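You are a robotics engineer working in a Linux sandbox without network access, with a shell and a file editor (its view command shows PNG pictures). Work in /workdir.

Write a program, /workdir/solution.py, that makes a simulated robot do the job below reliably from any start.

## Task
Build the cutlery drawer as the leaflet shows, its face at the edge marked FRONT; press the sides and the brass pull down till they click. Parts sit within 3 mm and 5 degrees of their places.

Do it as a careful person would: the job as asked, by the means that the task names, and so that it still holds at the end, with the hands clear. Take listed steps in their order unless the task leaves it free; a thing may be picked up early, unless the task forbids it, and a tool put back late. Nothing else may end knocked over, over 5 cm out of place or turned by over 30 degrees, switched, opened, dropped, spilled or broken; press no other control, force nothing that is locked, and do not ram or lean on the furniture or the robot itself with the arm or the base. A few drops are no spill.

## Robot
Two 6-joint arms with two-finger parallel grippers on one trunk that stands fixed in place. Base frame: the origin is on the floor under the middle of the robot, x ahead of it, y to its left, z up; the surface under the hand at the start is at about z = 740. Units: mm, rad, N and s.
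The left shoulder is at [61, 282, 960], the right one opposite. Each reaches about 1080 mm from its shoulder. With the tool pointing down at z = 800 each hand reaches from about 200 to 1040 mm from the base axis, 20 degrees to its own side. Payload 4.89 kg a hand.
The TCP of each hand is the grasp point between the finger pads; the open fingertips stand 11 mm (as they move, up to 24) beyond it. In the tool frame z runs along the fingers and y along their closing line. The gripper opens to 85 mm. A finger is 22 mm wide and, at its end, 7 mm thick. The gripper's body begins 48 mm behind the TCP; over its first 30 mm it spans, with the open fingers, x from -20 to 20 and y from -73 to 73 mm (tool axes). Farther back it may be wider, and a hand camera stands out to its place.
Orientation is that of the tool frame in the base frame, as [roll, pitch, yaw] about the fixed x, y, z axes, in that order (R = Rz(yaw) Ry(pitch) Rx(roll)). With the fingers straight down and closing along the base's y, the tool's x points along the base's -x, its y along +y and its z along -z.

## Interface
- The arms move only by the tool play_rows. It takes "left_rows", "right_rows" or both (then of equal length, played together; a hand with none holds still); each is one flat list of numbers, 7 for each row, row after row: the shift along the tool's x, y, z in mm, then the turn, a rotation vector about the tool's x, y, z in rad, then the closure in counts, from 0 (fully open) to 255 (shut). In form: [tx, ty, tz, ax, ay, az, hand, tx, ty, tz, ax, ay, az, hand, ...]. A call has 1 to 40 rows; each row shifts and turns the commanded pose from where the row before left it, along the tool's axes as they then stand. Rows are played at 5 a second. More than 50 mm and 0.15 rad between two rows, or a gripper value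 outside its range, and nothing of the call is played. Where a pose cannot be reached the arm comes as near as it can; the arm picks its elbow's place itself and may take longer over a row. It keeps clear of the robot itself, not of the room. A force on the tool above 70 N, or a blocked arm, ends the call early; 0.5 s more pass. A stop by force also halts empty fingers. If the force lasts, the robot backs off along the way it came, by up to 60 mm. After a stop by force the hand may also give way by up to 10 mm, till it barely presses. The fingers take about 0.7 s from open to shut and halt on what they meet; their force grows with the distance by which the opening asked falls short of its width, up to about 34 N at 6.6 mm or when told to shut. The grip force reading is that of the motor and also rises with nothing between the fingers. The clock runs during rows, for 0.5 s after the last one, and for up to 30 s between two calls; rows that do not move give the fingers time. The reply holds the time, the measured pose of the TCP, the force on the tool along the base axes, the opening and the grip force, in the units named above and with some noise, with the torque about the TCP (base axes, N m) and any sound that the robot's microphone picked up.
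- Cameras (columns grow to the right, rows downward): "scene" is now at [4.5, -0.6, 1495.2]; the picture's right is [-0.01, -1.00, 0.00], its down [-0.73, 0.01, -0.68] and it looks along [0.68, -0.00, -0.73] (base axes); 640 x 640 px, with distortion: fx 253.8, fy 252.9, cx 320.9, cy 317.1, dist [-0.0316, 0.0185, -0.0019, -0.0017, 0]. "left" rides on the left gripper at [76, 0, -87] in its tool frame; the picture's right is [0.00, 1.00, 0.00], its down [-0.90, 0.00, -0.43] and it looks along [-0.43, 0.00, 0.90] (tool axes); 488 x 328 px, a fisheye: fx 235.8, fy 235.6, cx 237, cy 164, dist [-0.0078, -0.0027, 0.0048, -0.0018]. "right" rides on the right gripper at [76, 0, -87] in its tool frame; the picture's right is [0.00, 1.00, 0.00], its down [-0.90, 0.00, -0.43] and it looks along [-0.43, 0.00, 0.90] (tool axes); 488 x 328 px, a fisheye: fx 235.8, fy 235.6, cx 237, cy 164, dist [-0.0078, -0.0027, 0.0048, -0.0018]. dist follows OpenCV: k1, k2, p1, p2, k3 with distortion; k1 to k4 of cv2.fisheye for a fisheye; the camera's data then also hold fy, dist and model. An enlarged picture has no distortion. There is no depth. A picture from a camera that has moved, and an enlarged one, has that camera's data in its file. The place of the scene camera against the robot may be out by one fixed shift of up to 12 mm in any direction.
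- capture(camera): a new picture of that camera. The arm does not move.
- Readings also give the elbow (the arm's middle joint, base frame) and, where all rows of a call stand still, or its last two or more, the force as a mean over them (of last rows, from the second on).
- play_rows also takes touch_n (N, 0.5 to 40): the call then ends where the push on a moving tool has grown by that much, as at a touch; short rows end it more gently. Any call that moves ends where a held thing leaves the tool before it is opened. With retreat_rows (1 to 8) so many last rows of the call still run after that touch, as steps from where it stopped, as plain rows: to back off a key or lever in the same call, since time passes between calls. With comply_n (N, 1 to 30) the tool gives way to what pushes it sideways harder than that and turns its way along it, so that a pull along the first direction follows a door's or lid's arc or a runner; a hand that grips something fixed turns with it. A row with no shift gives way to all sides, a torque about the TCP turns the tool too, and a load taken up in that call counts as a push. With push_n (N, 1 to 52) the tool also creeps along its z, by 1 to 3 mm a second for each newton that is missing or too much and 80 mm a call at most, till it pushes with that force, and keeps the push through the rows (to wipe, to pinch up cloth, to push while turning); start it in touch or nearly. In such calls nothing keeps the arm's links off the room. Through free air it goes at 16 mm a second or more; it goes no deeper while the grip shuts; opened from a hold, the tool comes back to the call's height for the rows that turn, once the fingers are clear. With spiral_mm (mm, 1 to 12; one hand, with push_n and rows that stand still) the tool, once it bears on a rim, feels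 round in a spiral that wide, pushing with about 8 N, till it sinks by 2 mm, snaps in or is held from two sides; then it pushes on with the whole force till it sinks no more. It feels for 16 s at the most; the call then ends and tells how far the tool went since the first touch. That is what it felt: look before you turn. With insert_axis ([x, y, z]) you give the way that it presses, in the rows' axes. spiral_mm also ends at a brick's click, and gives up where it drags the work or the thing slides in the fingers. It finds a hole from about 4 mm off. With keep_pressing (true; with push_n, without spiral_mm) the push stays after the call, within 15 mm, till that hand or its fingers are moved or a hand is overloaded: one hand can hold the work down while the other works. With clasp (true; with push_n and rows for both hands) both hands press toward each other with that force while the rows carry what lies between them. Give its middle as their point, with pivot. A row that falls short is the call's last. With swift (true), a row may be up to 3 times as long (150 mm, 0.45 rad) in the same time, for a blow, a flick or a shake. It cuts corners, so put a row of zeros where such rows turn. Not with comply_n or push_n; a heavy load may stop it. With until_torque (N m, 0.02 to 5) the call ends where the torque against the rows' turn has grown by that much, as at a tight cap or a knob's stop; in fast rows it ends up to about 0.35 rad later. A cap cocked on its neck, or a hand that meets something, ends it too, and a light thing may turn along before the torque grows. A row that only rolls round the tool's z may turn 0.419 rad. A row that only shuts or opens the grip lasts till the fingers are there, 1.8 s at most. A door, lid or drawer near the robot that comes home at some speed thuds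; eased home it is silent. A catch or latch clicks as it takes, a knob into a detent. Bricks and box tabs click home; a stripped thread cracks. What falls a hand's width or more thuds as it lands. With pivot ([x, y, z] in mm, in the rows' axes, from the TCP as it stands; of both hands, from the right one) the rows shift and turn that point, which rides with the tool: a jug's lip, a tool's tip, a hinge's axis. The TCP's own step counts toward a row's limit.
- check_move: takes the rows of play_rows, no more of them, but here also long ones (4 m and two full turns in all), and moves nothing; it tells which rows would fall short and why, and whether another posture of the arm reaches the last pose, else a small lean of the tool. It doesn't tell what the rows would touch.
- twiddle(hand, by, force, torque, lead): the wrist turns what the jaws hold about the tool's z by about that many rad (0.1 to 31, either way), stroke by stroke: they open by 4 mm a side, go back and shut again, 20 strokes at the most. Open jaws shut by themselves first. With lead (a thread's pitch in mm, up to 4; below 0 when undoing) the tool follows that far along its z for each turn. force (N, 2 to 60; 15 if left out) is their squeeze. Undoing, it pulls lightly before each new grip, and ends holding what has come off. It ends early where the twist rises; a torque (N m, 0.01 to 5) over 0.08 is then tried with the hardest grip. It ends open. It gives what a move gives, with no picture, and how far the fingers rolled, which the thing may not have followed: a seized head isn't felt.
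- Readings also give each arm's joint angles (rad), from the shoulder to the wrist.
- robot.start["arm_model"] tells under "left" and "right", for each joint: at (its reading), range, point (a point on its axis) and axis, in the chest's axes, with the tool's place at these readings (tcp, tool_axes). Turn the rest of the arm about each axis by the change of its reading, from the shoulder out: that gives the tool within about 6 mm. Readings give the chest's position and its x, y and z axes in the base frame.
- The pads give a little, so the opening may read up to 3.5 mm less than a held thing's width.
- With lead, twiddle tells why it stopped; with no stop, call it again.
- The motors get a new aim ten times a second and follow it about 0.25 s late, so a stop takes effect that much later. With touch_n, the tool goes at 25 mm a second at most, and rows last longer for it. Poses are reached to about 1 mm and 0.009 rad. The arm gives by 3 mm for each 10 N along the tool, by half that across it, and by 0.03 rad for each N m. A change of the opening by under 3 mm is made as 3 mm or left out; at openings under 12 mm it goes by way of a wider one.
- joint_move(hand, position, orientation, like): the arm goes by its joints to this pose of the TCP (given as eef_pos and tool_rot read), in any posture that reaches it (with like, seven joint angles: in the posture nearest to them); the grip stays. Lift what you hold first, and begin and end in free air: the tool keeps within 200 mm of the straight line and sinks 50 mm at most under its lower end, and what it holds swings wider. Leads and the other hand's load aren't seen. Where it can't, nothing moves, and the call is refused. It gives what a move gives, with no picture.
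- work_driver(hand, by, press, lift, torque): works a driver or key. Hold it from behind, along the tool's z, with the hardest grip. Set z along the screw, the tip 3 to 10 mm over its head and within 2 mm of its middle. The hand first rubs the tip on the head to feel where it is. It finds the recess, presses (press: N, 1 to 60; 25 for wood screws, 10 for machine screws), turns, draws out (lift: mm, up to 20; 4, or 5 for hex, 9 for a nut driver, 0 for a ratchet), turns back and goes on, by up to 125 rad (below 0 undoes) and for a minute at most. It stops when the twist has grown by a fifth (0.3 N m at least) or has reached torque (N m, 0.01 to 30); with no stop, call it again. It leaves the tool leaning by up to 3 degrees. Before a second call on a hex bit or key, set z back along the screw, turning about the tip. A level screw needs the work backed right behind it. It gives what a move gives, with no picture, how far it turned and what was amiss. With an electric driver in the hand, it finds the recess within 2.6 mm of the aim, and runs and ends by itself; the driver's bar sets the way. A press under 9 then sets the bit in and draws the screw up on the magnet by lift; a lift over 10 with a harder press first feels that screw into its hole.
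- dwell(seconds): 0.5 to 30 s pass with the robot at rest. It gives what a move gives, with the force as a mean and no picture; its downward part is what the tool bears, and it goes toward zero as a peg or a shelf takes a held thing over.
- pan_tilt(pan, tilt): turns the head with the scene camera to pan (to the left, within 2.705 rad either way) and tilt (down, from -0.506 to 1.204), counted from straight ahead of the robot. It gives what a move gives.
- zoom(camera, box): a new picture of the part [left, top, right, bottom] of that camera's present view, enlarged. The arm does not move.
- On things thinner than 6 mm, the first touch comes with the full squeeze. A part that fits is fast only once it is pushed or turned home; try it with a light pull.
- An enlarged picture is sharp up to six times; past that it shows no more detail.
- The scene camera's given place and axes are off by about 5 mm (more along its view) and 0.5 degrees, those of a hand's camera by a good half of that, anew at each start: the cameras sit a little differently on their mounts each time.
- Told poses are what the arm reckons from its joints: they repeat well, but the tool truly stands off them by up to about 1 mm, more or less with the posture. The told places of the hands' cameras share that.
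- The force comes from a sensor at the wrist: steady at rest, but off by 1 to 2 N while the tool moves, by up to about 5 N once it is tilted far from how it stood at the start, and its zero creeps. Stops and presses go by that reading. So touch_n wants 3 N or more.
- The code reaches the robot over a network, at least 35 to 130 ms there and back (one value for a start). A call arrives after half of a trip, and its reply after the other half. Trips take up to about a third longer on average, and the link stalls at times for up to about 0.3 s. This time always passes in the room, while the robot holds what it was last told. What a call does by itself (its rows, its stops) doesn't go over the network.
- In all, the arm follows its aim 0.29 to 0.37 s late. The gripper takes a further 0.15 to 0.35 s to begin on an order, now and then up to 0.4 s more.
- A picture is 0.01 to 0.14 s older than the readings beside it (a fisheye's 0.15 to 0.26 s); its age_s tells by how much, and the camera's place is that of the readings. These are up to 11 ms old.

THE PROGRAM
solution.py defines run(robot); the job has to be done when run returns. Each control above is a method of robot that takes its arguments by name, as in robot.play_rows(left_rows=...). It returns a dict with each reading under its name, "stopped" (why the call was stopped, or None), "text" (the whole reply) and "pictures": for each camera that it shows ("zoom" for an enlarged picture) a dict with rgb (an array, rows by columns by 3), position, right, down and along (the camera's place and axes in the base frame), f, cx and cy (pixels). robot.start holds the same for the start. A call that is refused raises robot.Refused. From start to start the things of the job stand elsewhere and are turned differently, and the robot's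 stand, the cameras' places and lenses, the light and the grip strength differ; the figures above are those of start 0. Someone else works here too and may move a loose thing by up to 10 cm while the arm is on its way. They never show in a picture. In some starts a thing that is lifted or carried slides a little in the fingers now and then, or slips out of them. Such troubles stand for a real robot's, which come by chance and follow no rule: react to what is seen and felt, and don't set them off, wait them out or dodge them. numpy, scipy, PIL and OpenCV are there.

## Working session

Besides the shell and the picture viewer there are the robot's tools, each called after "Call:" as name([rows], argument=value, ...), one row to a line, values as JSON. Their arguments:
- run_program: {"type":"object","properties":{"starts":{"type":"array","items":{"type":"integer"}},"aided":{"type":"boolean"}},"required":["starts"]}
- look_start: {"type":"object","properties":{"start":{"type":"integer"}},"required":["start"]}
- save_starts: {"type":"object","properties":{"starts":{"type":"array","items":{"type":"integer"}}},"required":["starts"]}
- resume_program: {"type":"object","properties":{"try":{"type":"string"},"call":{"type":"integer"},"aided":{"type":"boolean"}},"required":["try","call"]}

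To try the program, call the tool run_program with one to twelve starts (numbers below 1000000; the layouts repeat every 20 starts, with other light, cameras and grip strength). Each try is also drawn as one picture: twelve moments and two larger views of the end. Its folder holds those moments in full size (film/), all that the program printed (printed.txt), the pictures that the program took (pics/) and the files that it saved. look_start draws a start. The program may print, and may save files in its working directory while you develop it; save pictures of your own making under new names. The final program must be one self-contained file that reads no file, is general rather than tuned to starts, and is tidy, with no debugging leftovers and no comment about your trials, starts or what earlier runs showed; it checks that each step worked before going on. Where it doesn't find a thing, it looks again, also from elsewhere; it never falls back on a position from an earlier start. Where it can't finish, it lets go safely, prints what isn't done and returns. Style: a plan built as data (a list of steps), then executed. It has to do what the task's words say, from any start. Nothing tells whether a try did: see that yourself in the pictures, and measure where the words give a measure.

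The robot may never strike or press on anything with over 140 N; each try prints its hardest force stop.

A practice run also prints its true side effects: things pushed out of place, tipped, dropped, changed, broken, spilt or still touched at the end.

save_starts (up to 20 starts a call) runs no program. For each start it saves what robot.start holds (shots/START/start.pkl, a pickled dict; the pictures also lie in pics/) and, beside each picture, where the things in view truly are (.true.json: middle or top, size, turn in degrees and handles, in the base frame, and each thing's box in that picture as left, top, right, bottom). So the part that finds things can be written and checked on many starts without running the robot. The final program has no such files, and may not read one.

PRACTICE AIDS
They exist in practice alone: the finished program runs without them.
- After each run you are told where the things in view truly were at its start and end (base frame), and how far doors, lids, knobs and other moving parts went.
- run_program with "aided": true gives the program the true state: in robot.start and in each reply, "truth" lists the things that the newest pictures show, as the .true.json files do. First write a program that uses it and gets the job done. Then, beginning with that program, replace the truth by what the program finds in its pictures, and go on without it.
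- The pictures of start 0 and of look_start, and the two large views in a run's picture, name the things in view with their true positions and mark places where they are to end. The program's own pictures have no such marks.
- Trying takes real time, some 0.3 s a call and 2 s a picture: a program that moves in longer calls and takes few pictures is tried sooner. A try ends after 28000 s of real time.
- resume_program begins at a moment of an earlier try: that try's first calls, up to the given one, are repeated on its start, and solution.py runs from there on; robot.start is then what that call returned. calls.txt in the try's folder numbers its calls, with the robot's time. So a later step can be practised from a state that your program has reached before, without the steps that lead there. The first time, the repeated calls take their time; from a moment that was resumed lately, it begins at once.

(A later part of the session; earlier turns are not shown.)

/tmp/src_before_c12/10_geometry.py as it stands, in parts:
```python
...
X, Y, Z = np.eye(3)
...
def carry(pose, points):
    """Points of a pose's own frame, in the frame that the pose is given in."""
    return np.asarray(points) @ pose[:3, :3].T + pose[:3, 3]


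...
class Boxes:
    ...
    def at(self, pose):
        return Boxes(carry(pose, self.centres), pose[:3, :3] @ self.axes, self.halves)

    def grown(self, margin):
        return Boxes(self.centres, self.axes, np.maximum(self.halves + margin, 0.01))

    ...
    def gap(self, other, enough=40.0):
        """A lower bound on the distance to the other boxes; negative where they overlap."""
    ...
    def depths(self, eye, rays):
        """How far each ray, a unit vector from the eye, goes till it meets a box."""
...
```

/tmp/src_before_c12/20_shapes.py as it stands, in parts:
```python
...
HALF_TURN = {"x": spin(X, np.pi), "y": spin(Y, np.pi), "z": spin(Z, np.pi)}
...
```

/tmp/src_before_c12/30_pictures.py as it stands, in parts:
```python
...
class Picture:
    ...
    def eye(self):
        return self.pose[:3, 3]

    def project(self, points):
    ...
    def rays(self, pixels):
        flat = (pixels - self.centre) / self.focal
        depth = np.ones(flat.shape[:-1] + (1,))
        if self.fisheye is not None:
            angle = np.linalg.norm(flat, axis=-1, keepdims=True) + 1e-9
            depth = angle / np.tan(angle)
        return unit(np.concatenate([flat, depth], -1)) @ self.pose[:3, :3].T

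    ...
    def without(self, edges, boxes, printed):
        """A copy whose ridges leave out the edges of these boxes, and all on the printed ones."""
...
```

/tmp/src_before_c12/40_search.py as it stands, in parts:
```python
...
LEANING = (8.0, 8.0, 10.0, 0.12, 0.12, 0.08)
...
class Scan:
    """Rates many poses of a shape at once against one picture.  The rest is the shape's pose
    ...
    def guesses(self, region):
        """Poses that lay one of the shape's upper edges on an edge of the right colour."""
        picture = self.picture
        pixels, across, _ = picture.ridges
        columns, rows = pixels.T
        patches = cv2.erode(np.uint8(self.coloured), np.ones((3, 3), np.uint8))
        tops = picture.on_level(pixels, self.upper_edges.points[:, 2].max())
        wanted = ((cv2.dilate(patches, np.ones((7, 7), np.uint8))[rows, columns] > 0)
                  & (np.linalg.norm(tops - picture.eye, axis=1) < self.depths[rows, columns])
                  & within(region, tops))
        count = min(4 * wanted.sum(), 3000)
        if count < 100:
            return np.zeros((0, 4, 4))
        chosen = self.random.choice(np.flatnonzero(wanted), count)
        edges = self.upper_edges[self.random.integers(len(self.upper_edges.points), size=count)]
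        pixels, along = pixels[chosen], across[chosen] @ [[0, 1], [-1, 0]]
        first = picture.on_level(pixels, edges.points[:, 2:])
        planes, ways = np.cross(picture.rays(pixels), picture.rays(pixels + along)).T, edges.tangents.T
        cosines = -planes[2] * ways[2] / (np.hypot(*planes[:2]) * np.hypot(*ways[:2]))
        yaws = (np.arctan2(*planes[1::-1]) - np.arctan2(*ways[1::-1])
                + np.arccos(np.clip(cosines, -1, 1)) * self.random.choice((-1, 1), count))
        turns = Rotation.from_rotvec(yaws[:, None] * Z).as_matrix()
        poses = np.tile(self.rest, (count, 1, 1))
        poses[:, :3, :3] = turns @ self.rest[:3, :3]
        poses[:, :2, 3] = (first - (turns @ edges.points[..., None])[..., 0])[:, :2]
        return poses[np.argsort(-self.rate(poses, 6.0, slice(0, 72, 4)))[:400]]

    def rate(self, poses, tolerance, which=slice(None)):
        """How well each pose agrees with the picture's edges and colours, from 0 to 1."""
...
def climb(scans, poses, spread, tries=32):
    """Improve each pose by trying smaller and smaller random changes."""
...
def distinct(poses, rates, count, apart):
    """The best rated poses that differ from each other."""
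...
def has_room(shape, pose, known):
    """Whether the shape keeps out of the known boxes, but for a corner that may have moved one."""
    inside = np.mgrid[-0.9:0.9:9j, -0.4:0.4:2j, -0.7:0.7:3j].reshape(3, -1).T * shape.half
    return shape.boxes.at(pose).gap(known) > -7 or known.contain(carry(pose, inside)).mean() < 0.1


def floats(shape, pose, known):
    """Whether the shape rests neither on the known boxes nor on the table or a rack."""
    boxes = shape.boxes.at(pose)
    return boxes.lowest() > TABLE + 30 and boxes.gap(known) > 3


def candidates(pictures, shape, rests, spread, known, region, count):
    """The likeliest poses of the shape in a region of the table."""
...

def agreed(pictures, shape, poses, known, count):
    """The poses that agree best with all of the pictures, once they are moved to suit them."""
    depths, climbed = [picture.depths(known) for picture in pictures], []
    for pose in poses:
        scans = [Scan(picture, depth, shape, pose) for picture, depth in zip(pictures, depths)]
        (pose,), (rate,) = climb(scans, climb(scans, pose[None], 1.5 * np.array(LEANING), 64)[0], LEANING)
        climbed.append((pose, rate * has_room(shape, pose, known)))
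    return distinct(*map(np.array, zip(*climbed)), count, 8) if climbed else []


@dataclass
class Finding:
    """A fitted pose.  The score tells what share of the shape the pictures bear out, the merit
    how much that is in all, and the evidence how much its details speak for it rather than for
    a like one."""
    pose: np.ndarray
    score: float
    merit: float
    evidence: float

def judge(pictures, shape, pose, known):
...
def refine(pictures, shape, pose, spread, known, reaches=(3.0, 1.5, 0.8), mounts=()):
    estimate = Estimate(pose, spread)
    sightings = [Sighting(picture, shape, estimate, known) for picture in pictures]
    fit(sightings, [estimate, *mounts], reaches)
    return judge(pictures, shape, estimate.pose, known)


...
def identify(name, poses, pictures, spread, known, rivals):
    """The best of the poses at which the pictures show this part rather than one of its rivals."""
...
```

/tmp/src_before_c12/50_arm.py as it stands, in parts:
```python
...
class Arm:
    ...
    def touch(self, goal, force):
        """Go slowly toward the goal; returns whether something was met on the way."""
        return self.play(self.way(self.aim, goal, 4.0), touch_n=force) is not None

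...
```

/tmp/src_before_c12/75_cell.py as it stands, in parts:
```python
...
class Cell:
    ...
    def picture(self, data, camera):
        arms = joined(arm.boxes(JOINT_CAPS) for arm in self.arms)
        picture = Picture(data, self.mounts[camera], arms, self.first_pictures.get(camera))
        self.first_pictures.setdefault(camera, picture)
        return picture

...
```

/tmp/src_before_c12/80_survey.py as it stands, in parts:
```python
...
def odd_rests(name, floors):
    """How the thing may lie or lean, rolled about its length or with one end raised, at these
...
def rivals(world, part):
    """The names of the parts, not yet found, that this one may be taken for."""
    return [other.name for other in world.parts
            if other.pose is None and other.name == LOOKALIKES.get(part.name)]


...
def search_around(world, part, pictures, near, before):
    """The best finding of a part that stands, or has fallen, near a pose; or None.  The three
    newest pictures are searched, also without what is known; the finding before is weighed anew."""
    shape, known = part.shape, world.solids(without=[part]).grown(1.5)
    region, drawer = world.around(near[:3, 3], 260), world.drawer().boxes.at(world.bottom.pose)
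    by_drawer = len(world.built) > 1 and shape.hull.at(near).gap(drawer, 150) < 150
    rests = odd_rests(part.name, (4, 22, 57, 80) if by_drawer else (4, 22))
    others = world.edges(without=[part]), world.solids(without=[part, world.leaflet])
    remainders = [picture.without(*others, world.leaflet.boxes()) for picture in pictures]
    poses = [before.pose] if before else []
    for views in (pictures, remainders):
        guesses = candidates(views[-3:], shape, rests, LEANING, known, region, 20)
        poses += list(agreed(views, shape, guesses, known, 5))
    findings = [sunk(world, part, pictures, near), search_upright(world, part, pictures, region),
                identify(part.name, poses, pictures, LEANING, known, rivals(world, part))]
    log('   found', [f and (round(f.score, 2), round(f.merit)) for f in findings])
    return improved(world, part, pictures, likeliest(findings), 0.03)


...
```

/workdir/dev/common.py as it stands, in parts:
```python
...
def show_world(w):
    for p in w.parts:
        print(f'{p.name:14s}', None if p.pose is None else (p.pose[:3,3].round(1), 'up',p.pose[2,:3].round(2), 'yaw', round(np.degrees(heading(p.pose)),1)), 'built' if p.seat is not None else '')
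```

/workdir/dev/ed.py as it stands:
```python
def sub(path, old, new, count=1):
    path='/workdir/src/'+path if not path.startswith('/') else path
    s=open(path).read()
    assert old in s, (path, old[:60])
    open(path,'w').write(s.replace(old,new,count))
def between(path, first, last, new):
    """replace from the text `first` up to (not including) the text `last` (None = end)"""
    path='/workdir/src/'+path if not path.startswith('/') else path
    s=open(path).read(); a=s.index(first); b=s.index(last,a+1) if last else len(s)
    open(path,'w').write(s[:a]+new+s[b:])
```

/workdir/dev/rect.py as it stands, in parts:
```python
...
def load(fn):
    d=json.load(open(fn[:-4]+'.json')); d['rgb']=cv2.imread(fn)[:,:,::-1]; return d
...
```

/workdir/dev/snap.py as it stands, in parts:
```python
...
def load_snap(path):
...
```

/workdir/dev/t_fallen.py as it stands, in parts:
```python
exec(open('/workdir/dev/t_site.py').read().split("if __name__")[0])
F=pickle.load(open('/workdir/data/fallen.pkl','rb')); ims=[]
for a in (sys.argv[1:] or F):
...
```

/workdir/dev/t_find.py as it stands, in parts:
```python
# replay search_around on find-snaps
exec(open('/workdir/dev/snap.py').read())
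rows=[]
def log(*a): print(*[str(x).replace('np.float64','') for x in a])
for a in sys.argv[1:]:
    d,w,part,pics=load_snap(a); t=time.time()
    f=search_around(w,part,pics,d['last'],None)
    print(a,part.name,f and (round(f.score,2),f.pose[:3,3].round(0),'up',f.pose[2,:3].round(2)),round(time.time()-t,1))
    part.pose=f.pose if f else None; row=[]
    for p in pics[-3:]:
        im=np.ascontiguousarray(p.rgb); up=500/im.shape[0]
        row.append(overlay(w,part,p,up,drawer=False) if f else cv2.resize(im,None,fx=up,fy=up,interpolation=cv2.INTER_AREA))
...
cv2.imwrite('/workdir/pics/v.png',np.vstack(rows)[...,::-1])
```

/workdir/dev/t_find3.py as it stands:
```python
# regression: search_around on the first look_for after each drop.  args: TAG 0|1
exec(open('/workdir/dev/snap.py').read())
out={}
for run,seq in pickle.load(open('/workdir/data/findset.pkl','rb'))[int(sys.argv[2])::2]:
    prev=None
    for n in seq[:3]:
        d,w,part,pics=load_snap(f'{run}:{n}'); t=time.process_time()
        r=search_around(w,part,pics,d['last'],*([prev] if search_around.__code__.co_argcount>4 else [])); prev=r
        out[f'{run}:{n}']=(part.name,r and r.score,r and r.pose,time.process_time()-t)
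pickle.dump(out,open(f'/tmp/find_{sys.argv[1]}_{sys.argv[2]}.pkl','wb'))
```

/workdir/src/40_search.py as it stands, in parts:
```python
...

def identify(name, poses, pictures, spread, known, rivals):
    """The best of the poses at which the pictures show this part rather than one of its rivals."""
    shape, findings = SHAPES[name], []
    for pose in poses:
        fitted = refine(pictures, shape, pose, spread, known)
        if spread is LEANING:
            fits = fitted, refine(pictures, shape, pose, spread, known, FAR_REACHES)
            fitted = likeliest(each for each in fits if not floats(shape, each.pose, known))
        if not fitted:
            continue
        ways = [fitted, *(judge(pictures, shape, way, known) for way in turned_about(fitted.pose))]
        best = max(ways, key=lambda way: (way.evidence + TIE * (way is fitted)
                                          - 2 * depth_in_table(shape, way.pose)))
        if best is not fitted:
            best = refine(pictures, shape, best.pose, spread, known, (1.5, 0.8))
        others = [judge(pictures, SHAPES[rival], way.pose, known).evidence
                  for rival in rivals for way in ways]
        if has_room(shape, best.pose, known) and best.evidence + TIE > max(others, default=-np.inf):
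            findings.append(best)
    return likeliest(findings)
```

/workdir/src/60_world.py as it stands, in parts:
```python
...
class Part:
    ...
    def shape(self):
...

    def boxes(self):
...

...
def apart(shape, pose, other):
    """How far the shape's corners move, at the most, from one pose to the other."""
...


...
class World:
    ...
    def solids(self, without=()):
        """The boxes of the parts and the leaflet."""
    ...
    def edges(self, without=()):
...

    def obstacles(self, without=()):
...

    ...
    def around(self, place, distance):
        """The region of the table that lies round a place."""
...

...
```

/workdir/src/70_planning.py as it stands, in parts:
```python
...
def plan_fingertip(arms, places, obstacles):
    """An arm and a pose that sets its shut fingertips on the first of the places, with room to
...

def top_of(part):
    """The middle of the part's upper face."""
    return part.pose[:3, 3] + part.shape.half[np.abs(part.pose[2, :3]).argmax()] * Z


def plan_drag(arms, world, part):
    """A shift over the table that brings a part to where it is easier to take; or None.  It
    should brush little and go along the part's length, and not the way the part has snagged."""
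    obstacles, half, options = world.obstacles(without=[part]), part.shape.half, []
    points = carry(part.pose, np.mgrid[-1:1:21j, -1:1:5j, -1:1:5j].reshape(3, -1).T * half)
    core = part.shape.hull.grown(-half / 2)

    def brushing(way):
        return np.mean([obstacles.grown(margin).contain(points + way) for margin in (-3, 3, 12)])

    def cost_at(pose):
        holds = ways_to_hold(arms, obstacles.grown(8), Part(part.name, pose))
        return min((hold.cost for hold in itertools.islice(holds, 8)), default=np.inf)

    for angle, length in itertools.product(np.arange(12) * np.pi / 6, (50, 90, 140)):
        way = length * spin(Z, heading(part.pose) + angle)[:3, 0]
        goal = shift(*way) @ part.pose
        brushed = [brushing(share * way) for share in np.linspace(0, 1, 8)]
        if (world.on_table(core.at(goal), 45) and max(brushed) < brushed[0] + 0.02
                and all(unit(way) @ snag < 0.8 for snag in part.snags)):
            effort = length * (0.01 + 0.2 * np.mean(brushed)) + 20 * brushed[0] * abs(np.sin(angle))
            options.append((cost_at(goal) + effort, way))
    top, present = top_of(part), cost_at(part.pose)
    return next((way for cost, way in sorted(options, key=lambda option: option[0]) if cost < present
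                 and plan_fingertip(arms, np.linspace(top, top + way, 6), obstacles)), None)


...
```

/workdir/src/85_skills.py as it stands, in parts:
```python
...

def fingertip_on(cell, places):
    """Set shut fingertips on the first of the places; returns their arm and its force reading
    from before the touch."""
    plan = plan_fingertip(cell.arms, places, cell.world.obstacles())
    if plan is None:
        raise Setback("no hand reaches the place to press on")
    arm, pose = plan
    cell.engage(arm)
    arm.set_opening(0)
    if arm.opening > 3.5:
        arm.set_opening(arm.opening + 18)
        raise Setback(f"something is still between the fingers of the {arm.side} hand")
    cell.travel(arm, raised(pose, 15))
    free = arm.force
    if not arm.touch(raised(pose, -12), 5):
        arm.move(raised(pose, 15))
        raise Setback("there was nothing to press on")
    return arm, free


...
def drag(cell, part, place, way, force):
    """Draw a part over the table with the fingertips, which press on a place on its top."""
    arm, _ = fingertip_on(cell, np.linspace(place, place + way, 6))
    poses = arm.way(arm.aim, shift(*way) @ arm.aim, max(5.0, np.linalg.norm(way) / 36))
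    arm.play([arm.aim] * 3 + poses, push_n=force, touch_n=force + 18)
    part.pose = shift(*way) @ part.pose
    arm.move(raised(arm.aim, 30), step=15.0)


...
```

```bash
cd /workdir && head -60 runs/030_start28/log.txt | cut -c1-300
```

```text
[376s #188 cpu1] get_clear
STEP 2 #188 left side
[376s #188 cpu1] build_in left side
[376s #188 cpu1] find left side
[376s #188 cpu1] look_for left side 
   found [None, (np.float64(0.44), 48), (np.float64(0.4), 47)]
   at [758.44 114.59 780.56] up [-0. -0.  1.] err None
   found [(np.float64(0.13), -242), (np.float64(0.31), -28), (np.float64(0.32), -17)]
   at [692.82 107.33 836.75] up [ 0.37 -0.07  0.92] err None
   found [(np.float64(0.13), -338), (np.float64(0.3), -48), (np.float64(0.69), 371)]
   at [815.3  114.15 782.71] up [0.   0.05 1.  ] err None
[423s #203 cpu54] park left side
[423s #203 cpu64] drag left side   
[474s #210 cpu65] get_clear
[477s #212 cpu65] find left side
[477s #212 cpu65] look_for left side 
   found [(np.float64(0.05), -178), (np.float64(0.72), 105), (np.float64(0.77), 150)]
   at [811.99 167.27 790.81] up [0.09 0.98 0.15] err None
[481s #217 cpu77] park left side
[481s #217 cpu81] drag left side   
SETBACK no hand reaches the place to press on
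[481s #217 cpu82] get_clear
[481s #217 cpu82] build_in left side
[481s #217 cpu82] park left side
[481s #217 cpu86] drag left side   
SETBACK no hand reaches the place to press on
[481s #217 cpu87] get_clear
[481s #217 cpu87] get_clear
[508s #219 cpu87] build_in left side
   drawer 0.89
[513s #222 cpu87] find left side
[513s #222 cpu87] look_for left side 
   found [None, (np.float64(0.27), -37), (np.float64(0.4), 46)]
   at [734.28 109.66 829.93] up [-0.19  0.09  0.98] err None
   found [None, (np.float64(0.26), -65), (np.float64(0.37), 51)]
   at [735.93 108.76 823.35] up [ 0.26 -0.02  0.97] err None
   found [None, (np.float64(0.25), -110), (np.float64(0.44), 235)]
   at [737.98 110.66 812.93] up [ 0.19 -0.01  0.98] err None
   found [None, (np.float64(0.25), -146), (np.float64(0.38), 132)]
   at [731.91 109.73 829.5 ] up [-0.21  0.09  0.97] err None
[640s #259 cpu171] look_for left side 
   found [None, (np.float64(0.33), -2), (np.float64(0.55), 108)]
   at [1051.71 -434.13  775.72] up [-0.01  0.94  0.34] err None
   found [None, (np.float64(0.29), -48), (np.float64(0.69), 138)]
   at [ 758.37 -406.04  791.37] up [-0.    0.11  0.99] err None
   found [None, (np.float64(0.27), -77), (np.float64(0.49), 147)]
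   at [ 758.55 -406.18  791.24] up [0.   0.11 0.99] err None
   found [None, (np.float64(0.27), -92), (np.float64(0.44), 164)]
   at [ 757.28 -405.42  792.13] up [0.01 0.12 0.99] err None
SETBACK the left side isn't to be seen
[815s #311 cpu272] get_clear
[815s #311 cpu272] build_in left side
[815s #311 cpu272] find left side
[815s #311 cpu272] look_for left side 
   found [None, (np.float64(0.34), 7), (np.float64(0.4), 49)]
   at [737.77 109.96 828.77] up [-0.19  0.09  0.98] err None
   found [None, (np.float64(0.21), -137), (np.float64(0.34), 16)]
   at [804.43 109.49 804.12] up [0.29 0.06 0.95] err None
   found [None, (np.float64(0.17), -180), (np.float64(0.42), 170)]
   at [808.26 111.58 795.54] up [0.06 0.03 1.  ] err None
```

```bash
cd /workdir && export OMP_NUM_THREADS=1 OPENBLAS_NUM_THREADS=1 && ls runs/030_start28 | grep find | head -5; python3 dev/t_find.py 030_start28:193 030_start28:217; python3 - <<'E'
exec(open('/workdir/dev/snap.py').read())
for a in ('030_start28:193','028_start28:193'):
    d,w,part,pics=load_snap(a); show_world(w); print(d['part'],d['last'])
E
python3 -c "
import cv2; im=cv2.imread('/workdir/pics/v.png'); cv2.imwrite('/workdir/pics/v.png',cv2.resize(im,None,fx=.8,fy=.8,interpolation=cv2.INTER_AREA))"
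```

```text
snap_193_find.pkl
snap_197_find.pkl
snap_203_find.pkl
snap_217_find.pkl
snap_228_find.pkl
   found [None, ((0.44), 48), ((0.4), 47)]
030_start28:193 left side (np.float64(0.44), array([758., 115., 781.]), 'up', array([-0., -0.,  1.])) 14.3
   found [((0.05), -178), ((0.72), 105), ((0.77), 150)]
030_start28:217 left side (np.float64(0.77), array([812., 167., 791.]), 'up', array([0.09, 0.98, 0.15])) 12.5
bottom         (array([695.1, -95. , 746. ]), 'up', array([0., 0., 1.]), 'yaw', np.float64(98.9)) built
left side      None 
right side     (array([815.8, 124.4, 784. ]), 'up', array([-0.,  0.,  1.]), 'yaw', np.float64(-0.1)) 
inner front    (array([ 724.9, -395.5,  784. ]), 'up', array([-0.,  0.,  1.]), 'yaw', np.float64(-90.0)) 
back           (array([ 769.9, -395.5,  784. ]), 'up', array([0., 0., 1.]), 'yaw', np.float64(-90.0)) 
cross divider  (array([715. , 420. , 762.5]), 'up', array([-0., -0.,  1.]), 'yaw', np.float64(-177.8)) 
long divider   (array([817.2, 209.6, 772.5]), 'up', array([ 0., -0.,  1.]), 'yaw', np.float64(-0.0)) 
long divider   (array([816.5, 285.4, 772.5]), 'up', array([-0., -0.,  1.]), 'yaw', np.float64(179.9)) 
long divider   (array([816.4, 247.4, 772.5]), 'up', array([ 0., -0.,  1.]), 'yaw', np.float64(-0.1)) 
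short divider  (array([770.7, 323.6, 772.5]), 'up', array([-0.,  0.,  1.]), 'yaw', np.float64(-0.0)) 
short divider  (array([861.6, 323. , 772.5]), 'up', array([-0.,  0.,  1.]), 'yaw', np.float64(0.4)) 
face           (array([ 865. , -455. ,  787.5]), 'up', array([-0., -0.,  1.]), 'yaw', np.float64(87.4)) 
pull           (array([615., 245., 748.]), 'up', array([0., 0., 1.]), 'yaw', np.float64(114.4)) 
till           (array([1067.4, -407.2,  751. ]), 'up', array([-0.,  0.,  1.]), 'yaw', np.float64(-84.2)) 
1 [[  1.   0.   0. 825.]
 [  0.   1.   0. 173.]
 [  0.   0.   1. 850.]
 [  0.   0.   0.   1.]]
bottom         (array([695.1, -95. , 746. ]), 'up', array([0., 0., 1.]), 'yaw', np.float64(98.9)) built
left side      None 
right side     (array([815.8, 124.4, 784. ]), 'up', array([-0.,  0.,  1.]), 'yaw', np.float64(-0.1)) 
inner front    (array([ 724.9, -395.5,  784. ]), 'up', array([-0.,  0.,  1.]), 'yaw', np.float64(-90.0)) 
back           (array([ 769.9, -395.5,  784. ]), 'up', array([0., 0., 1.]), 'yaw', np.float64(-90.0)) 
cross divider  (array([715. , 420. , 762.5]), 'up', array([-0., -0.,  1.]), 'yaw', np.float64(-177.8)) 
long divider   (array([817.2, 209.6, 772.5]), 'up', array([ 0., -0.,  1.]), 'yaw', np.float64(-0.0)) 
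long divider   (array([816.5, 285.4, 772.5]), 'up', array([-0., -0.,  1.]), 'yaw', np.float64(179.9)) 
long divider   (array([816.4, 247.4, 772.5]), 'up', array([ 0., -0.,  1.]), 'yaw', np.float64(-0.1)) 
short divider  (array([770.7, 323.6, 772.5]), 'up', array([-0.,  0.,  1.]), 'yaw', np.float64(-0.0)) 
short divider  (array([861.6, 323. , 772.5]), 'up', array([-0.,  0.,  1.]), 'yaw', np.float64(0.4)) 
face           (array([ 865. , -455. ,  787.5]), 'up', array([-0., -0.,  1.]), 'yaw', np.float64(87.4)) 
pull           (array([615., 245., 748.]), 'up', array([0., 0., 1.]), 'yaw', np.float64(114.4)) 
till           (array([1067.4, -407.2,  751. ]), 'up', array([-0.,  0.,  1.]), 'yaw', np.float64(-84.2)) 
1 [[  0.97   0.24  -0.02 808.57]
 [ -0.24   0.97   0.04 135.71]
 [  0.03  -0.03   1.   896.51]
 [  0.     0.     0.     1.  ]]
```

View /workdir/pics/v.png

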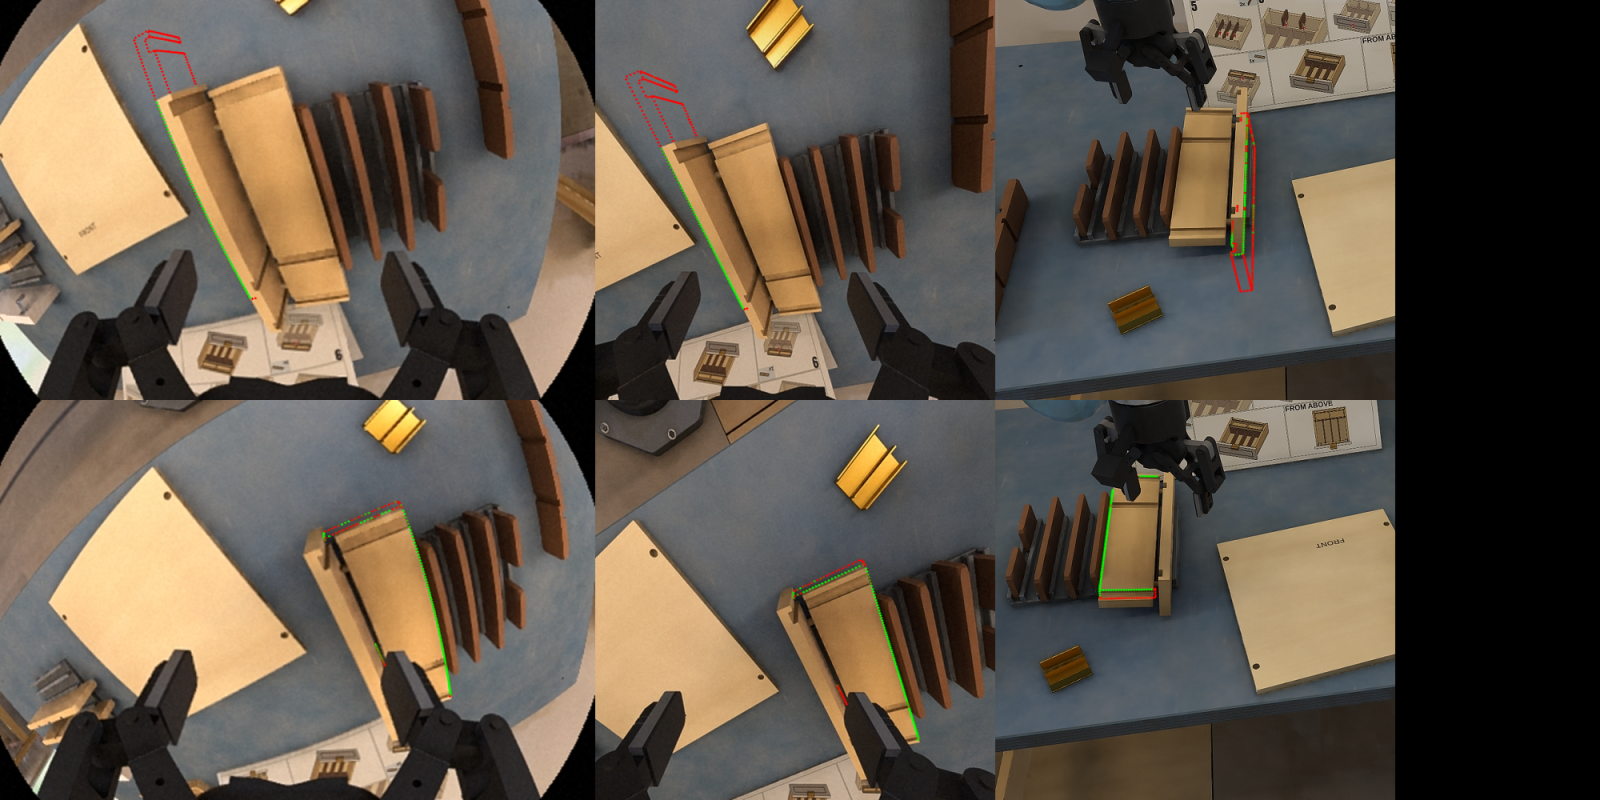

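```bash
cd /workdir && export OMP_NUM_THREADS=1 OPENBLAS_NUM_THREADS=1 && cat > dev/t_stage.py <<'E'
exec(open('/workdir/dev/snap.py').read())
F=pickle.load(open('/workdir/data/fallen.pkl','rb')); T=F[sys.argv[1]]
for a in sys.argv[2:]:
    d,w,part,pics=load_snap(a); shape=part.shape; known=w.solids(without=[part]).grown(1.5); near=d['last']
    f=refine(pics,shape,T,LEANING,known); print(a,'true',round(f.score,2),round(f.merit),'room',has_room(shape,f.pose,known),shape.boxes.at(f.pose).gap(known),'floats',floats(shape,f.pose,known))
    g=identify(part.name,[T],pics,LEANING,known,rivals(w,part)); print('  identify',g and round(g.score,2), rivals(w,part))
    region=w.around(near[:3,3],260); rests=odd_rests(part.name,(4,22))
    others=w.edges(without=[part]),w.solids(without=[part,w.leaflet])
    rem=[p.without(*others,w.leaflet.boxes()) for p in pics]
    dist=lambda P: round(min(apart(shape,P@S,T) for S in [np.eye(4),*HALF_TURN.values()]))
    for views in (pics,rem):
        print('  rate true',[round(float(Scan(p,p.depths(known),shape,T).rate(T[None],2.0)[0]),2) for p in views[-3:]])
        gs=candidates(views[-3:],shape,rests,LEANING,known,region,20)
        print('  guesses',[(dist(P)) for P in gs])
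        print('  rates',[round(max(float(Scan(p,p.depths(known),shape,P).rate(P[None],2.0)[0]) for p in views[-3:]),2) for P in gs])
        ag=agreed(views,shape,gs,known,5); print('  agreed',[(dist(P),round(np.mean([float(Scan(p,p.depths(known),shape,P).rate(P[None],2.0)[0]) for p in views]),2)) for P in ag])
        for P in ag:
            g=identify(part.name,[P],pics,LEANING,known,rivals(w,part)); print('     ',dist(P),g and (round(g.score,2),round(g.merit),dist(g.pose)))
E
python3 dev/t_stage.py 028_start28:193 030_start28:193 030_start28:228 | sed 's/np.float64//g'
```

```text
030_start28:193 true 0.85 331 room True -3.7156791932849664 floats False
  identify 0.85 []
  rate true [0.63, 0.72, 0.58]
  guesses [133, 126, 150, 123, 139, 146, 165, 142, 148, 152, 167, 139, 105, 117, 132, 122, 128, 156, 162, 169]
  rates [0.77, 0.76, 0.74, 0.73, 0.72, 0.72, 0.72, 0.72, 0.71, 0.71, 0.71, 0.71, 0.71, 0.7, 0.7, 0.69, 0.69, 0.69, 0.69, 0.69]
  agreed [(164, (0.51)), (153, (0.48)), (121, (0.47)), (121, (0.35)), (160, (0.45))]
      164 None
      153 ((0.4), 47, 153)
      121 ((0.39), 39, 123)
      121 ((0.25), -69, 125)
      160 ((0.4), 47, 157)
  rate true [0.5, 0.54, 0.54]
  guesses [150, 146, 148, 143, 141, 165, 150, 179, 162, 138, 117, 163, 167, 195, 112, 183, 108, 139, 146, 131]
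  rates [0.69, 0.69, 0.69, 0.68, 0.68, 0.67, 0.67, 0.67, 0.66, 0.66, 0.66, 0.66, 0.65, 0.65, 0.65, 0.64, 0.64, 0.64, 0.64, 0.64]
  agreed [(206, (0.38)), (181, (0.43)), (173, (0.42)), (148, (0.39)), (168, (0.39))]
      206 None
      181 None
      173 None
      148 None
      168 ((0.34), 8, 169)
030_start28:228 true 0.84 314 room True -3.4461855789118934 floats False
  identify 0.84 []
  rate true [0.65, 0.7, 0.53]
  guesses [134, 149, 129, 165, 125, 140, 147, 123, 161, 117, 159, 112, 143, 168, 149, 144, 108, 171, 130, 147]
  rates [0.8, 0.78, 0.77, 0.77, 0.77, 0.76, 0.76, 0.75, 0.75, 0.75, 0.74, 0.74, 0.73, 0.73, 0.73, 0.72, 0.72, 0.72, 0.72, 0.71]
  agreed [(170, (0.48)), (159, (0.48)), (137, (0.47)), (131, (0.46)), (147, (0.46))]
      170 ((0.38), 32, 166)
      159 ((0.4), 46, 157)
      137 None
      131 None
      147 None
  rate true [0.51, 0.56, 0.53]
  guesses [145, 177, 157, 144, 146, 164, 150, 163, 129, 173, 139, 136, 169, 153, 127, 116, 200, 168, 179, 119]
  rates [0.73, 0.71, 0.71, 0.71, 0.71, 0.71, 0.71, 0.7, 0.7, 0.69, 0.69, 0.69, 0.69, 0.69, 0.67, 0.67, 0.67, 0.67, 0.67, 0.66]
  agreed [(219, (0.37)), (182, (0.44)), (191, (0.36)), (185, (0.44)), (183, (0.41))]
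      219 None
      182 None
      191 None
      185 ((0.34), 6, 184)
      183 None
```

```bash
cd /workdir && export OMP_NUM_THREADS=1 OPENBLAS_NUM_THREADS=1 && cat > dev/t_stage2.py <<'E'
exec(open('/workdir/dev/snap.py').read())
F=pickle.load(open('/workdir/data/fallen.pkl','rb')); T=F[sys.argv[1]]
for a in sys.argv[2:]:
    d,w,part,pics=load_snap(a); shape=part.shape; known=w.solids(without=[part]).grown(1.5); near=d['last']
    region=w.around(near[:3,3],260); rests=odd_rests(part.name,(4,22))
    dist=lambda P: round(min(apart(shape,P@S,T) for S in [np.eye(4),*HALF_TURN.values()]))
    t=time.time(); gs=candidates(pics[-3:],shape,rests,LEANING,known,region,1000); print(a,len(gs),time.time()-t)
    ds=np.array([dist(P) for P in gs]); print(' near truth (rank,dist)',[(int(i),int(ds[i])) for i in np.flatnonzero(ds<30)])
    t=time.time(); js=[judge(pics[-3:],shape,P,known) for P in gs]; print(' judge',time.time()-t)
    o=np.argsort([-j.score for j in js]); print(' by judge',[(int(k),int(ds[i]),round(js[i].score,2)) for k,i in enumerate(o) if ds[i]<30 or k<3])
    dep=[p.depths(known) for p in pics[-3:]]
    t=time.time(); r=np.array([np.mean([Scan(p,dp,shape,P).rate(P[None],4.0)[0] for p,dp in zip(pics[-3:],dep)]) for P in gs]); print(' multi',time.time()-t)
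    o=np.argsort(-r); print(' by multi',[(int(k),int(ds[i]),round(r[i],2)) for k,i in enumerate(o) if ds[i]<30 or k<3])
    # picture of probes for the truth
    ims=[]
    for p,dp in zip(pics[-3:],dep):
        for P in (T,gs[0]):
            sc=Scan(p,dp,shape,P); im=cv2.resize(np.ascontiguousarray(p.rgb),None,fx=1,fy=1); k=500/max(im.shape[:2]); 
            px,_,_=p.ridges; im[px[:,1],px[:,0]]=(0,0,255); im=cv2.resize(im,None,fx=k,fy=k)
            for i in range(88):
                v=sc.rate(P[None],2.0,slice(i,i+1))[0]
                if v>0: cv2.circle(im,tuple((p.project(carry(P,sc.probes.points[i]))*k).astype(int)),3,(int(255*(1-v)),int(255*v),0) if abs(v-.35)>.001 else (255,255,255),-1)
            o=np.zeros((500,500,3),np.uint8); o[:im.shape[0],:im.shape[1]]=im[:500,:500]; ims.append(o)
cv2.imwrite('/workdir/pics/v.png',np.vstack([np.hstack(ims[0::2]),np.hstack(ims[1::2])])[...,::-1])
E
python3 dev/t_stage2.py 028_start28:193 030_start28:228 030_start28:193 | sed 's/np.float64//g'
```

```text
030_start28:228 364 5.068126678466797
 near truth (rank,dist) [(30, 26), (52, 19), (53, 13), (56, 10), (59, 29), (75, 21), (103, 24), (128, 19), (135, 17), (138, 24), (160, 17), (163, 28), (165, 19), (188, 24), (227, 24), (240, 27), (282, 16), (290, 22), (298, 29), (357, 28), (363, 26)]
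 judge 1.5756540298461914
 by judge [(0, 13, (0.56)), (1, 10, (0.56)), (2, 19, (0.55)), (3, 17, (0.54)), (4, 26, (0.49)), (5, 19, (0.42)), (6, 27, (0.39)), (7, 28, (0.39)), (9, 19, (0.36)), (12, 24, (0.35)), (14, 24, (0.34)), (35, 29, (0.3)), (50, 21, (0.28)), (54, 17, (0.28)), (67, 16, (0.27)), (70, 22, (0.27)), (87, 24, (0.26)), (131, 26, (0.23)), (138, 24, (0.23)), (191, 29, (0.21)), (285, 28, (0.16))]
 multi 0.7061936855316162
 by multi [(0, 26, (0.63)), (1, 10, (0.63)), (2, 13, (0.63)), (6, 29, (0.59)), (7, 19, (0.58)), (10, 24, (0.56)), (14, 21, (0.55)), (19, 28, (0.53)), (23, 24, (0.53)), (24, 19, (0.53)), (27, 17, (0.52)), (34, 17, (0.52)), (44, 27, (0.5)), (51, 19, (0.5)), (76, 24, (0.48)), (91, 22, (0.47)), (92, 16, (0.47)), (117, 24, (0.45)), (125, 29, (0.45)), (158, 26, (0.43)), (243, 28, (0.4))]
030_start28:193 364 4.770659685134888
 near truth (rank,dist) [(21, 29), (22, 20), (39, 6), (47, 26), (52, 9), (60, 23), (83, 23), (94, 9), (132, 17), (152, 27), (158, 24), (176, 16), (203, 11)]
 judge 1.5262830257415771
 by judge [(0, 6, (0.61)), (1, 9, (0.59)), (2, 9, (0.5)), (3, 23, (0.49)), (4, 16, (0.47)), (5, 23, (0.45)), (6, 20, (0.44)), (7, 26, (0.42)), (9, 17, (0.39)), (10, 11, (0.39)), (11, 24, (0.36)), (12, 27, (0.33)), (35, 29, (0.3))]
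 multi 0.6913285255432129
 by multi [(0, 6, (0.63)), (1, 26, (0.63)), (2, 9, (0.61)), (3, 20, (0.6)), (5, 29, (0.59)), (9, 23, (0.58)), (14, 9, (0.55)), (23, 17, (0.54)), (28, 27, (0.53)), (39, 23, (0.52)), (45, 24, (0.51)), (47, 11, (0.51)), (60, 16, (0.49))]
```

View /workdir/pics/v.png

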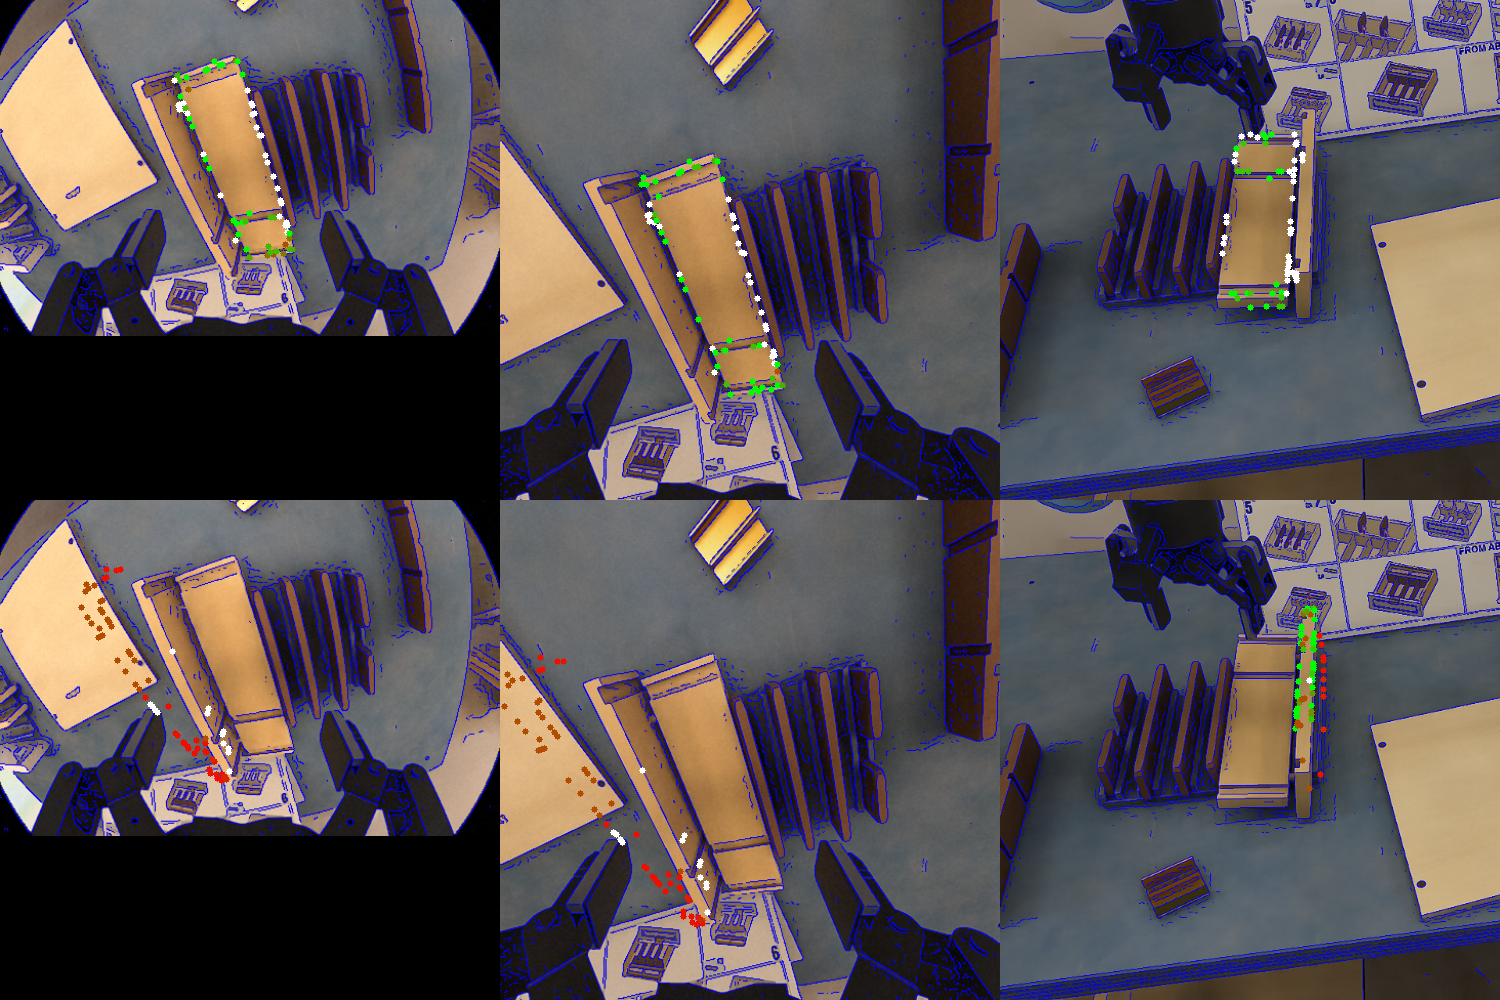

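```bash
cd /workdir && export OMP_NUM_THREADS=1 OPENBLAS_NUM_THREADS=1 && cat dev/cmp_find.py && python3 - <<'E'
exec(open('/workdir/dev/ed.py').read())
between('40_search.py','def agreed','@dataclass','''def agreed(pictures, shape, poses, known, count):
    """The poses that agree best with all of the pictures, once they are moved to suit them.
    Only the first poses and those that agree best as they are get moved."""
    depths, climbed = [picture.depths(known) for picture in pictures], []

    def scans(pose):
        return [Scan(picture, depth, shape, pose) for picture, depth in zip(pictures, depths)]

    def agreement(pose):
        return sum(scan.rate(pose[None], 4.0)[0] for scan in scans(pose))

    for pose in [*poses[:10], *sorted(poses[10:], key=agreement)[-14:]]:
        roughly, _ = climb(scans(pose), pose[None], 1.5 * np.array(LEANING), 64)
        (pose,), (rate,) = climb(scans(pose), roughly, LEANING)
        climbed.append((pose, rate * has_room(shape, pose, known)))
    return distinct(*map(np.array, zip(*climbed)), count, 8) if climbed else []


''')
sub('80_survey.py',"guesses = candidates(views[-3:], shape, rests, LEANING, known, region, 20)","guesses = candidates(views[-3:], shape, rests, LEANING, known, region, 400)")
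sub('40_search.py','''        planes, ways = np.cross(picture.rays(pixels), picture.rays(pixels + along)).T, edges.tangents.T
''','''        planes = np.cross(picture.rays(pixels), picture.rays(pixels + along)).T
        ways = edges.tangents.T
''')
import pickle
fs=pickle.load(open('/workdir/data/findset.pkl','rb')); print(len(fs),fs[:2])
fs+= [('030_start28',[193,197,203]),('030_start28',[217]),('030_start28',[228,232])]
pickle.dump(fs,open('/workdir/data/findset.pkl','wb'))
E
ls runs/030_start28 | grep find | head -8; (python3 dev/t_find3.py new4 0 > /tmp/f0.txt 2>&1 &) ; (python3 dev/t_find3.py new4 1 > /tmp/f1.txt 2>&1 &); sleep 5; cat /tmp/f0.txt
```

```text
exec(open('/workdir/dev/common.py').read())
L=lambda t:{**pickle.load(open(f'/tmp/find_{t}_0.pkl','rb')),**pickle.load(open(f'/tmp/find_{t}_1.pkl','rb'))}
A,B=L(sys.argv[1]),L(sys.argv[2]); print(len(A),np.mean([v[3] for v in A.values()]),np.mean([v[3] for v in B.values()]))
for k in sorted(A):
    a,b=A[k],B[k]
    if a[2] is None or b[2] is None:
        if (a[2] is None)!=(b[2] is None): print(k,a[:2],b[:2])
        continue
    S=SHAPES[a[0]]; dist=apart(S,nearest_alike(S,a[2],b[2]),b[2])
    if dist>3 or abs(a[1]-b[1])>0.05: print(k,a[0],'%.2f %.2f'%(a[1],b[1]),round(dist),a[2][:3,3].round(0),a[2][2,:3].round(1),b[2][:3,3].round(0),b[2][2,:3].round(1))
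72 [('022_start120', [103, 107, 114, 120]), ('022_start128', [416])]
snap_193_find.pkl
snap_197_find.pkl
snap_203_find.pkl
snap_217_find.pkl
snap_228_find.pkl
snap_232_find.pkl
snap_238_find.pkl
snap_245_find.pkl
```

```bash
cd /workdir && sed -n '1,30p' runs/030_start28/calls.txt; grep -c . runs/030_start28/calls.txt; grep -n "drag\|call " runs/030_start28/log.txt | head -20 | cut -c1-200
```

```text
1 3.3 s play_rows
2 6.1 s play_rows
3 6.2 s zoom
4 6.3 s zoom
5 6.5 s zoom
6 6.6 s zoom
7 6.7 s zoom
8 6.9 s zoom
9 12.6 s play_rows
10 12.7 s capture
11 15.4 s play_rows
12 15.6 s capture
13 20.1 s play_rows
14 20.2 s capture
15 25.0 s play_rows
16 26.1 s play_rows
17 29.9 s play_rows
18 30.0 s capture
19 32.8 s play_rows
20 32.9 s capture
21 37.4 s play_rows
22 37.6 s capture
23 42.6 s play_rows
24 45.7 s play_rows
25 46.8 s play_rows
26 47.0 s capture
27 49.9 s play_rows
28 53.0 s play_rows
29 53.1 s capture
30 75.7 s play_rows
821
13:[423s #203 cpu64] drag left side   
20:[481s #217 cpu81] drag left side   
25:[481s #217 cpu86] drag left side   
113:[1568s #524 cpu713] drag left side   
122:[1630s #541 cpu754] drag left side   
177:[2310s #728 cpu1149] drag left side   
```

```bash
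cd /workdir && sed -n '203,213p;524,535p' runs/030_start28/calls.txt; sed -n '105,135p' runs/030_start28/log.txt | sed 's/np.float64//g' | cut -c1-140
```

```text
203 423.3 s zoom
204 458.0 s play_rows
205 459.9 s play_rows
206 464.2 s play_rows
207 465.4 s play_rows
208 467.2 s play_rows
209 472.1 s play_rows
210 473.5 s play_rows
211 475.4 s play_rows
212 476.6 s play_rows
213 478.9 s play_rows
524 1568.1 s zoom
525 1592.8 s play_rows
526 1594.5 s play_rows
527 1596.2 s play_rows
528 1603.2 s play_rows
529 1604.5 s play_rows
530 1605.6 s play_rows
531 1607.6 s play_rows
532 1608.9 s play_rows
533 1610.3 s play_rows
534 1612.0 s play_rows
535 1612.1 s capture
SETBACK the left side isn't to be seen
[1548s #519 cpu691] get_clear
[1548s #519 cpu691] build_in left side
[1548s #519 cpu691] find left side
[1548s #519 cpu691] look_for left side 
   found [None, ((0.65), 119), ((0.4), 49)]
   at [814.92 109.45 782.53] up [-0.    0.18  0.98] err None
[1568s #524 cpu705] park left side
[1568s #524 cpu713] drag left side   
[1606s #530 cpu714] get_clear
[1609s #532 cpu714] find left side
[1609s #532 cpu714] look_for left side 
   found [None, ((0.28), -27), ((0.43), 47)]
   at [800.52 158.77 807.84] up [0.15 0.97 0.21] err None
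   found [None, ((0.68), 344), ((0.4), 51)]
   at [814.65 115.62 785.18] up [-0. -0.  1.] err None
[1630s #541 cpu745] park left side
[1630s #541 cpu754] drag left side   
[1665s #546 cpu754] get_clear
[1667s #547 cpu754] find left side
[1667s #547 cpu754] look_for left side 
   found [None, ((0.72), 127), ((0.43), 52)]
   at [825.06 115.38 772.85] up [-0.01  0.    1.  ] err None
   found [None, ((0.31), -24), ((0.33), -2)]
   at [727.31 106.06 836.5 ] up [ 0.2  -0.02  0.98] err None
   found [None, ((0.32), -24), ((0.32), -14)]
   at [727.74 106.22 836.32] up [ 0.2  -0.03  0.98] err None
   found [None, ((0.31), -44), ((0.33), 12)]
   at [728.86 107.39 831.21] up [ 0.22 -0.03  0.98] err None
[1783s #582 cpu833] look_for left side 
   found [None, ((0.35), 10), ((0.51), 116)]
```

```bash
cd /workdir && export OMP_NUM_THREADS=1 OPENBLAS_NUM_THREADS=1 && python3 - <<'E'
exec(open('/workdir/dev/ed.py').read())
between('70_planning.py','def top_of','def plan_drag','''def top_of(part):
    """The point of the part's upper face that lies over its middle."""
    above = part.pose[:3, 3] + 500 * Z
    return above - part.shape.hull.at(part.pose).depths(above, -Z[None]) * Z


''')
sub('85_skills.py','''def fingertip_on(cell, places):
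    """Set shut fingertips on the first of the places; returns their arm and its force reading
    from before the touch."""
    plan = plan_fingertip(cell.arms, places, cell.world.obstacles())
''','''def fingertip_on(cell, places, dragged=()):
    """Set shut fingertips on the first of the places; returns their arm and its force reading
    from before the touch."""
    plan = plan_fingertip(cell.arms, places, cell.world.obstacles(without=dragged))
''')
sub('85_skills.py',"np.linspace(place, place + way, 6))","np.linspace(place, place + way, 6), [part])")
E
sleep 560; ls /tmp/find_new4*
```

```text
ls: cannot access '/tmp/find_new4*': No such file or directory
```

```bash
cd /workdir && cat dev/t_site2.py; sleep 420; ls /tmp/find_new4*
```

```text
exec(open('/workdir/dev/snap.py').read())
import os
out={}
for r in [r for r in sorted(os.listdir('/workdir/runs')) if r[:3] in ('022','023','024','025','026','027') and os.path.exists(f'/workdir/runs/{r}/state_02.pkl') and os.path.exists(f'/workdir/runs/{r}/state_01.pkl')]:
    s1,w1,arms=load_state(r,1)
    if any(p.pose is None for p in w1.parts): continue
    site=plan_site(arms,w1,ASSEMBLY)
    print(r,int(r.split('start')[1])%20,(site-w1.bottom.pose)[:2,3],'gap %.0f'%finished_drawer(ASSEMBLY).at(site).gap(w1.obstacles(without=w1.parts)),'rehearse %.0f'%rehearse(arms,w1,site,ASSEMBLY),flush=True)
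/tmp/find_new4_1.pkl
```

```bash
cd /workdir && export OMP_NUM_THREADS=1 OPENBLAS_NUM_THREADS=1; ls /tmp/find_new4*; cat /tmp/f0.txt /tmp/f1.txt; pgrep -af t_find3; grep -n "dragged\|def top_of" -r src | head
```

```text
/tmp/find_new4_1.pkl
src/60_world.py:16:    directions in which it wouldn't be dragged."""
src/85_skills.py:210:def fingertip_on(cell, places, dragged=()):
src/85_skills.py:213:    plan = plan_fingertip(cell.arms, places, cell.world.obstacles(without=dragged))
src/70_planning.py:356:def top_of(part):
```

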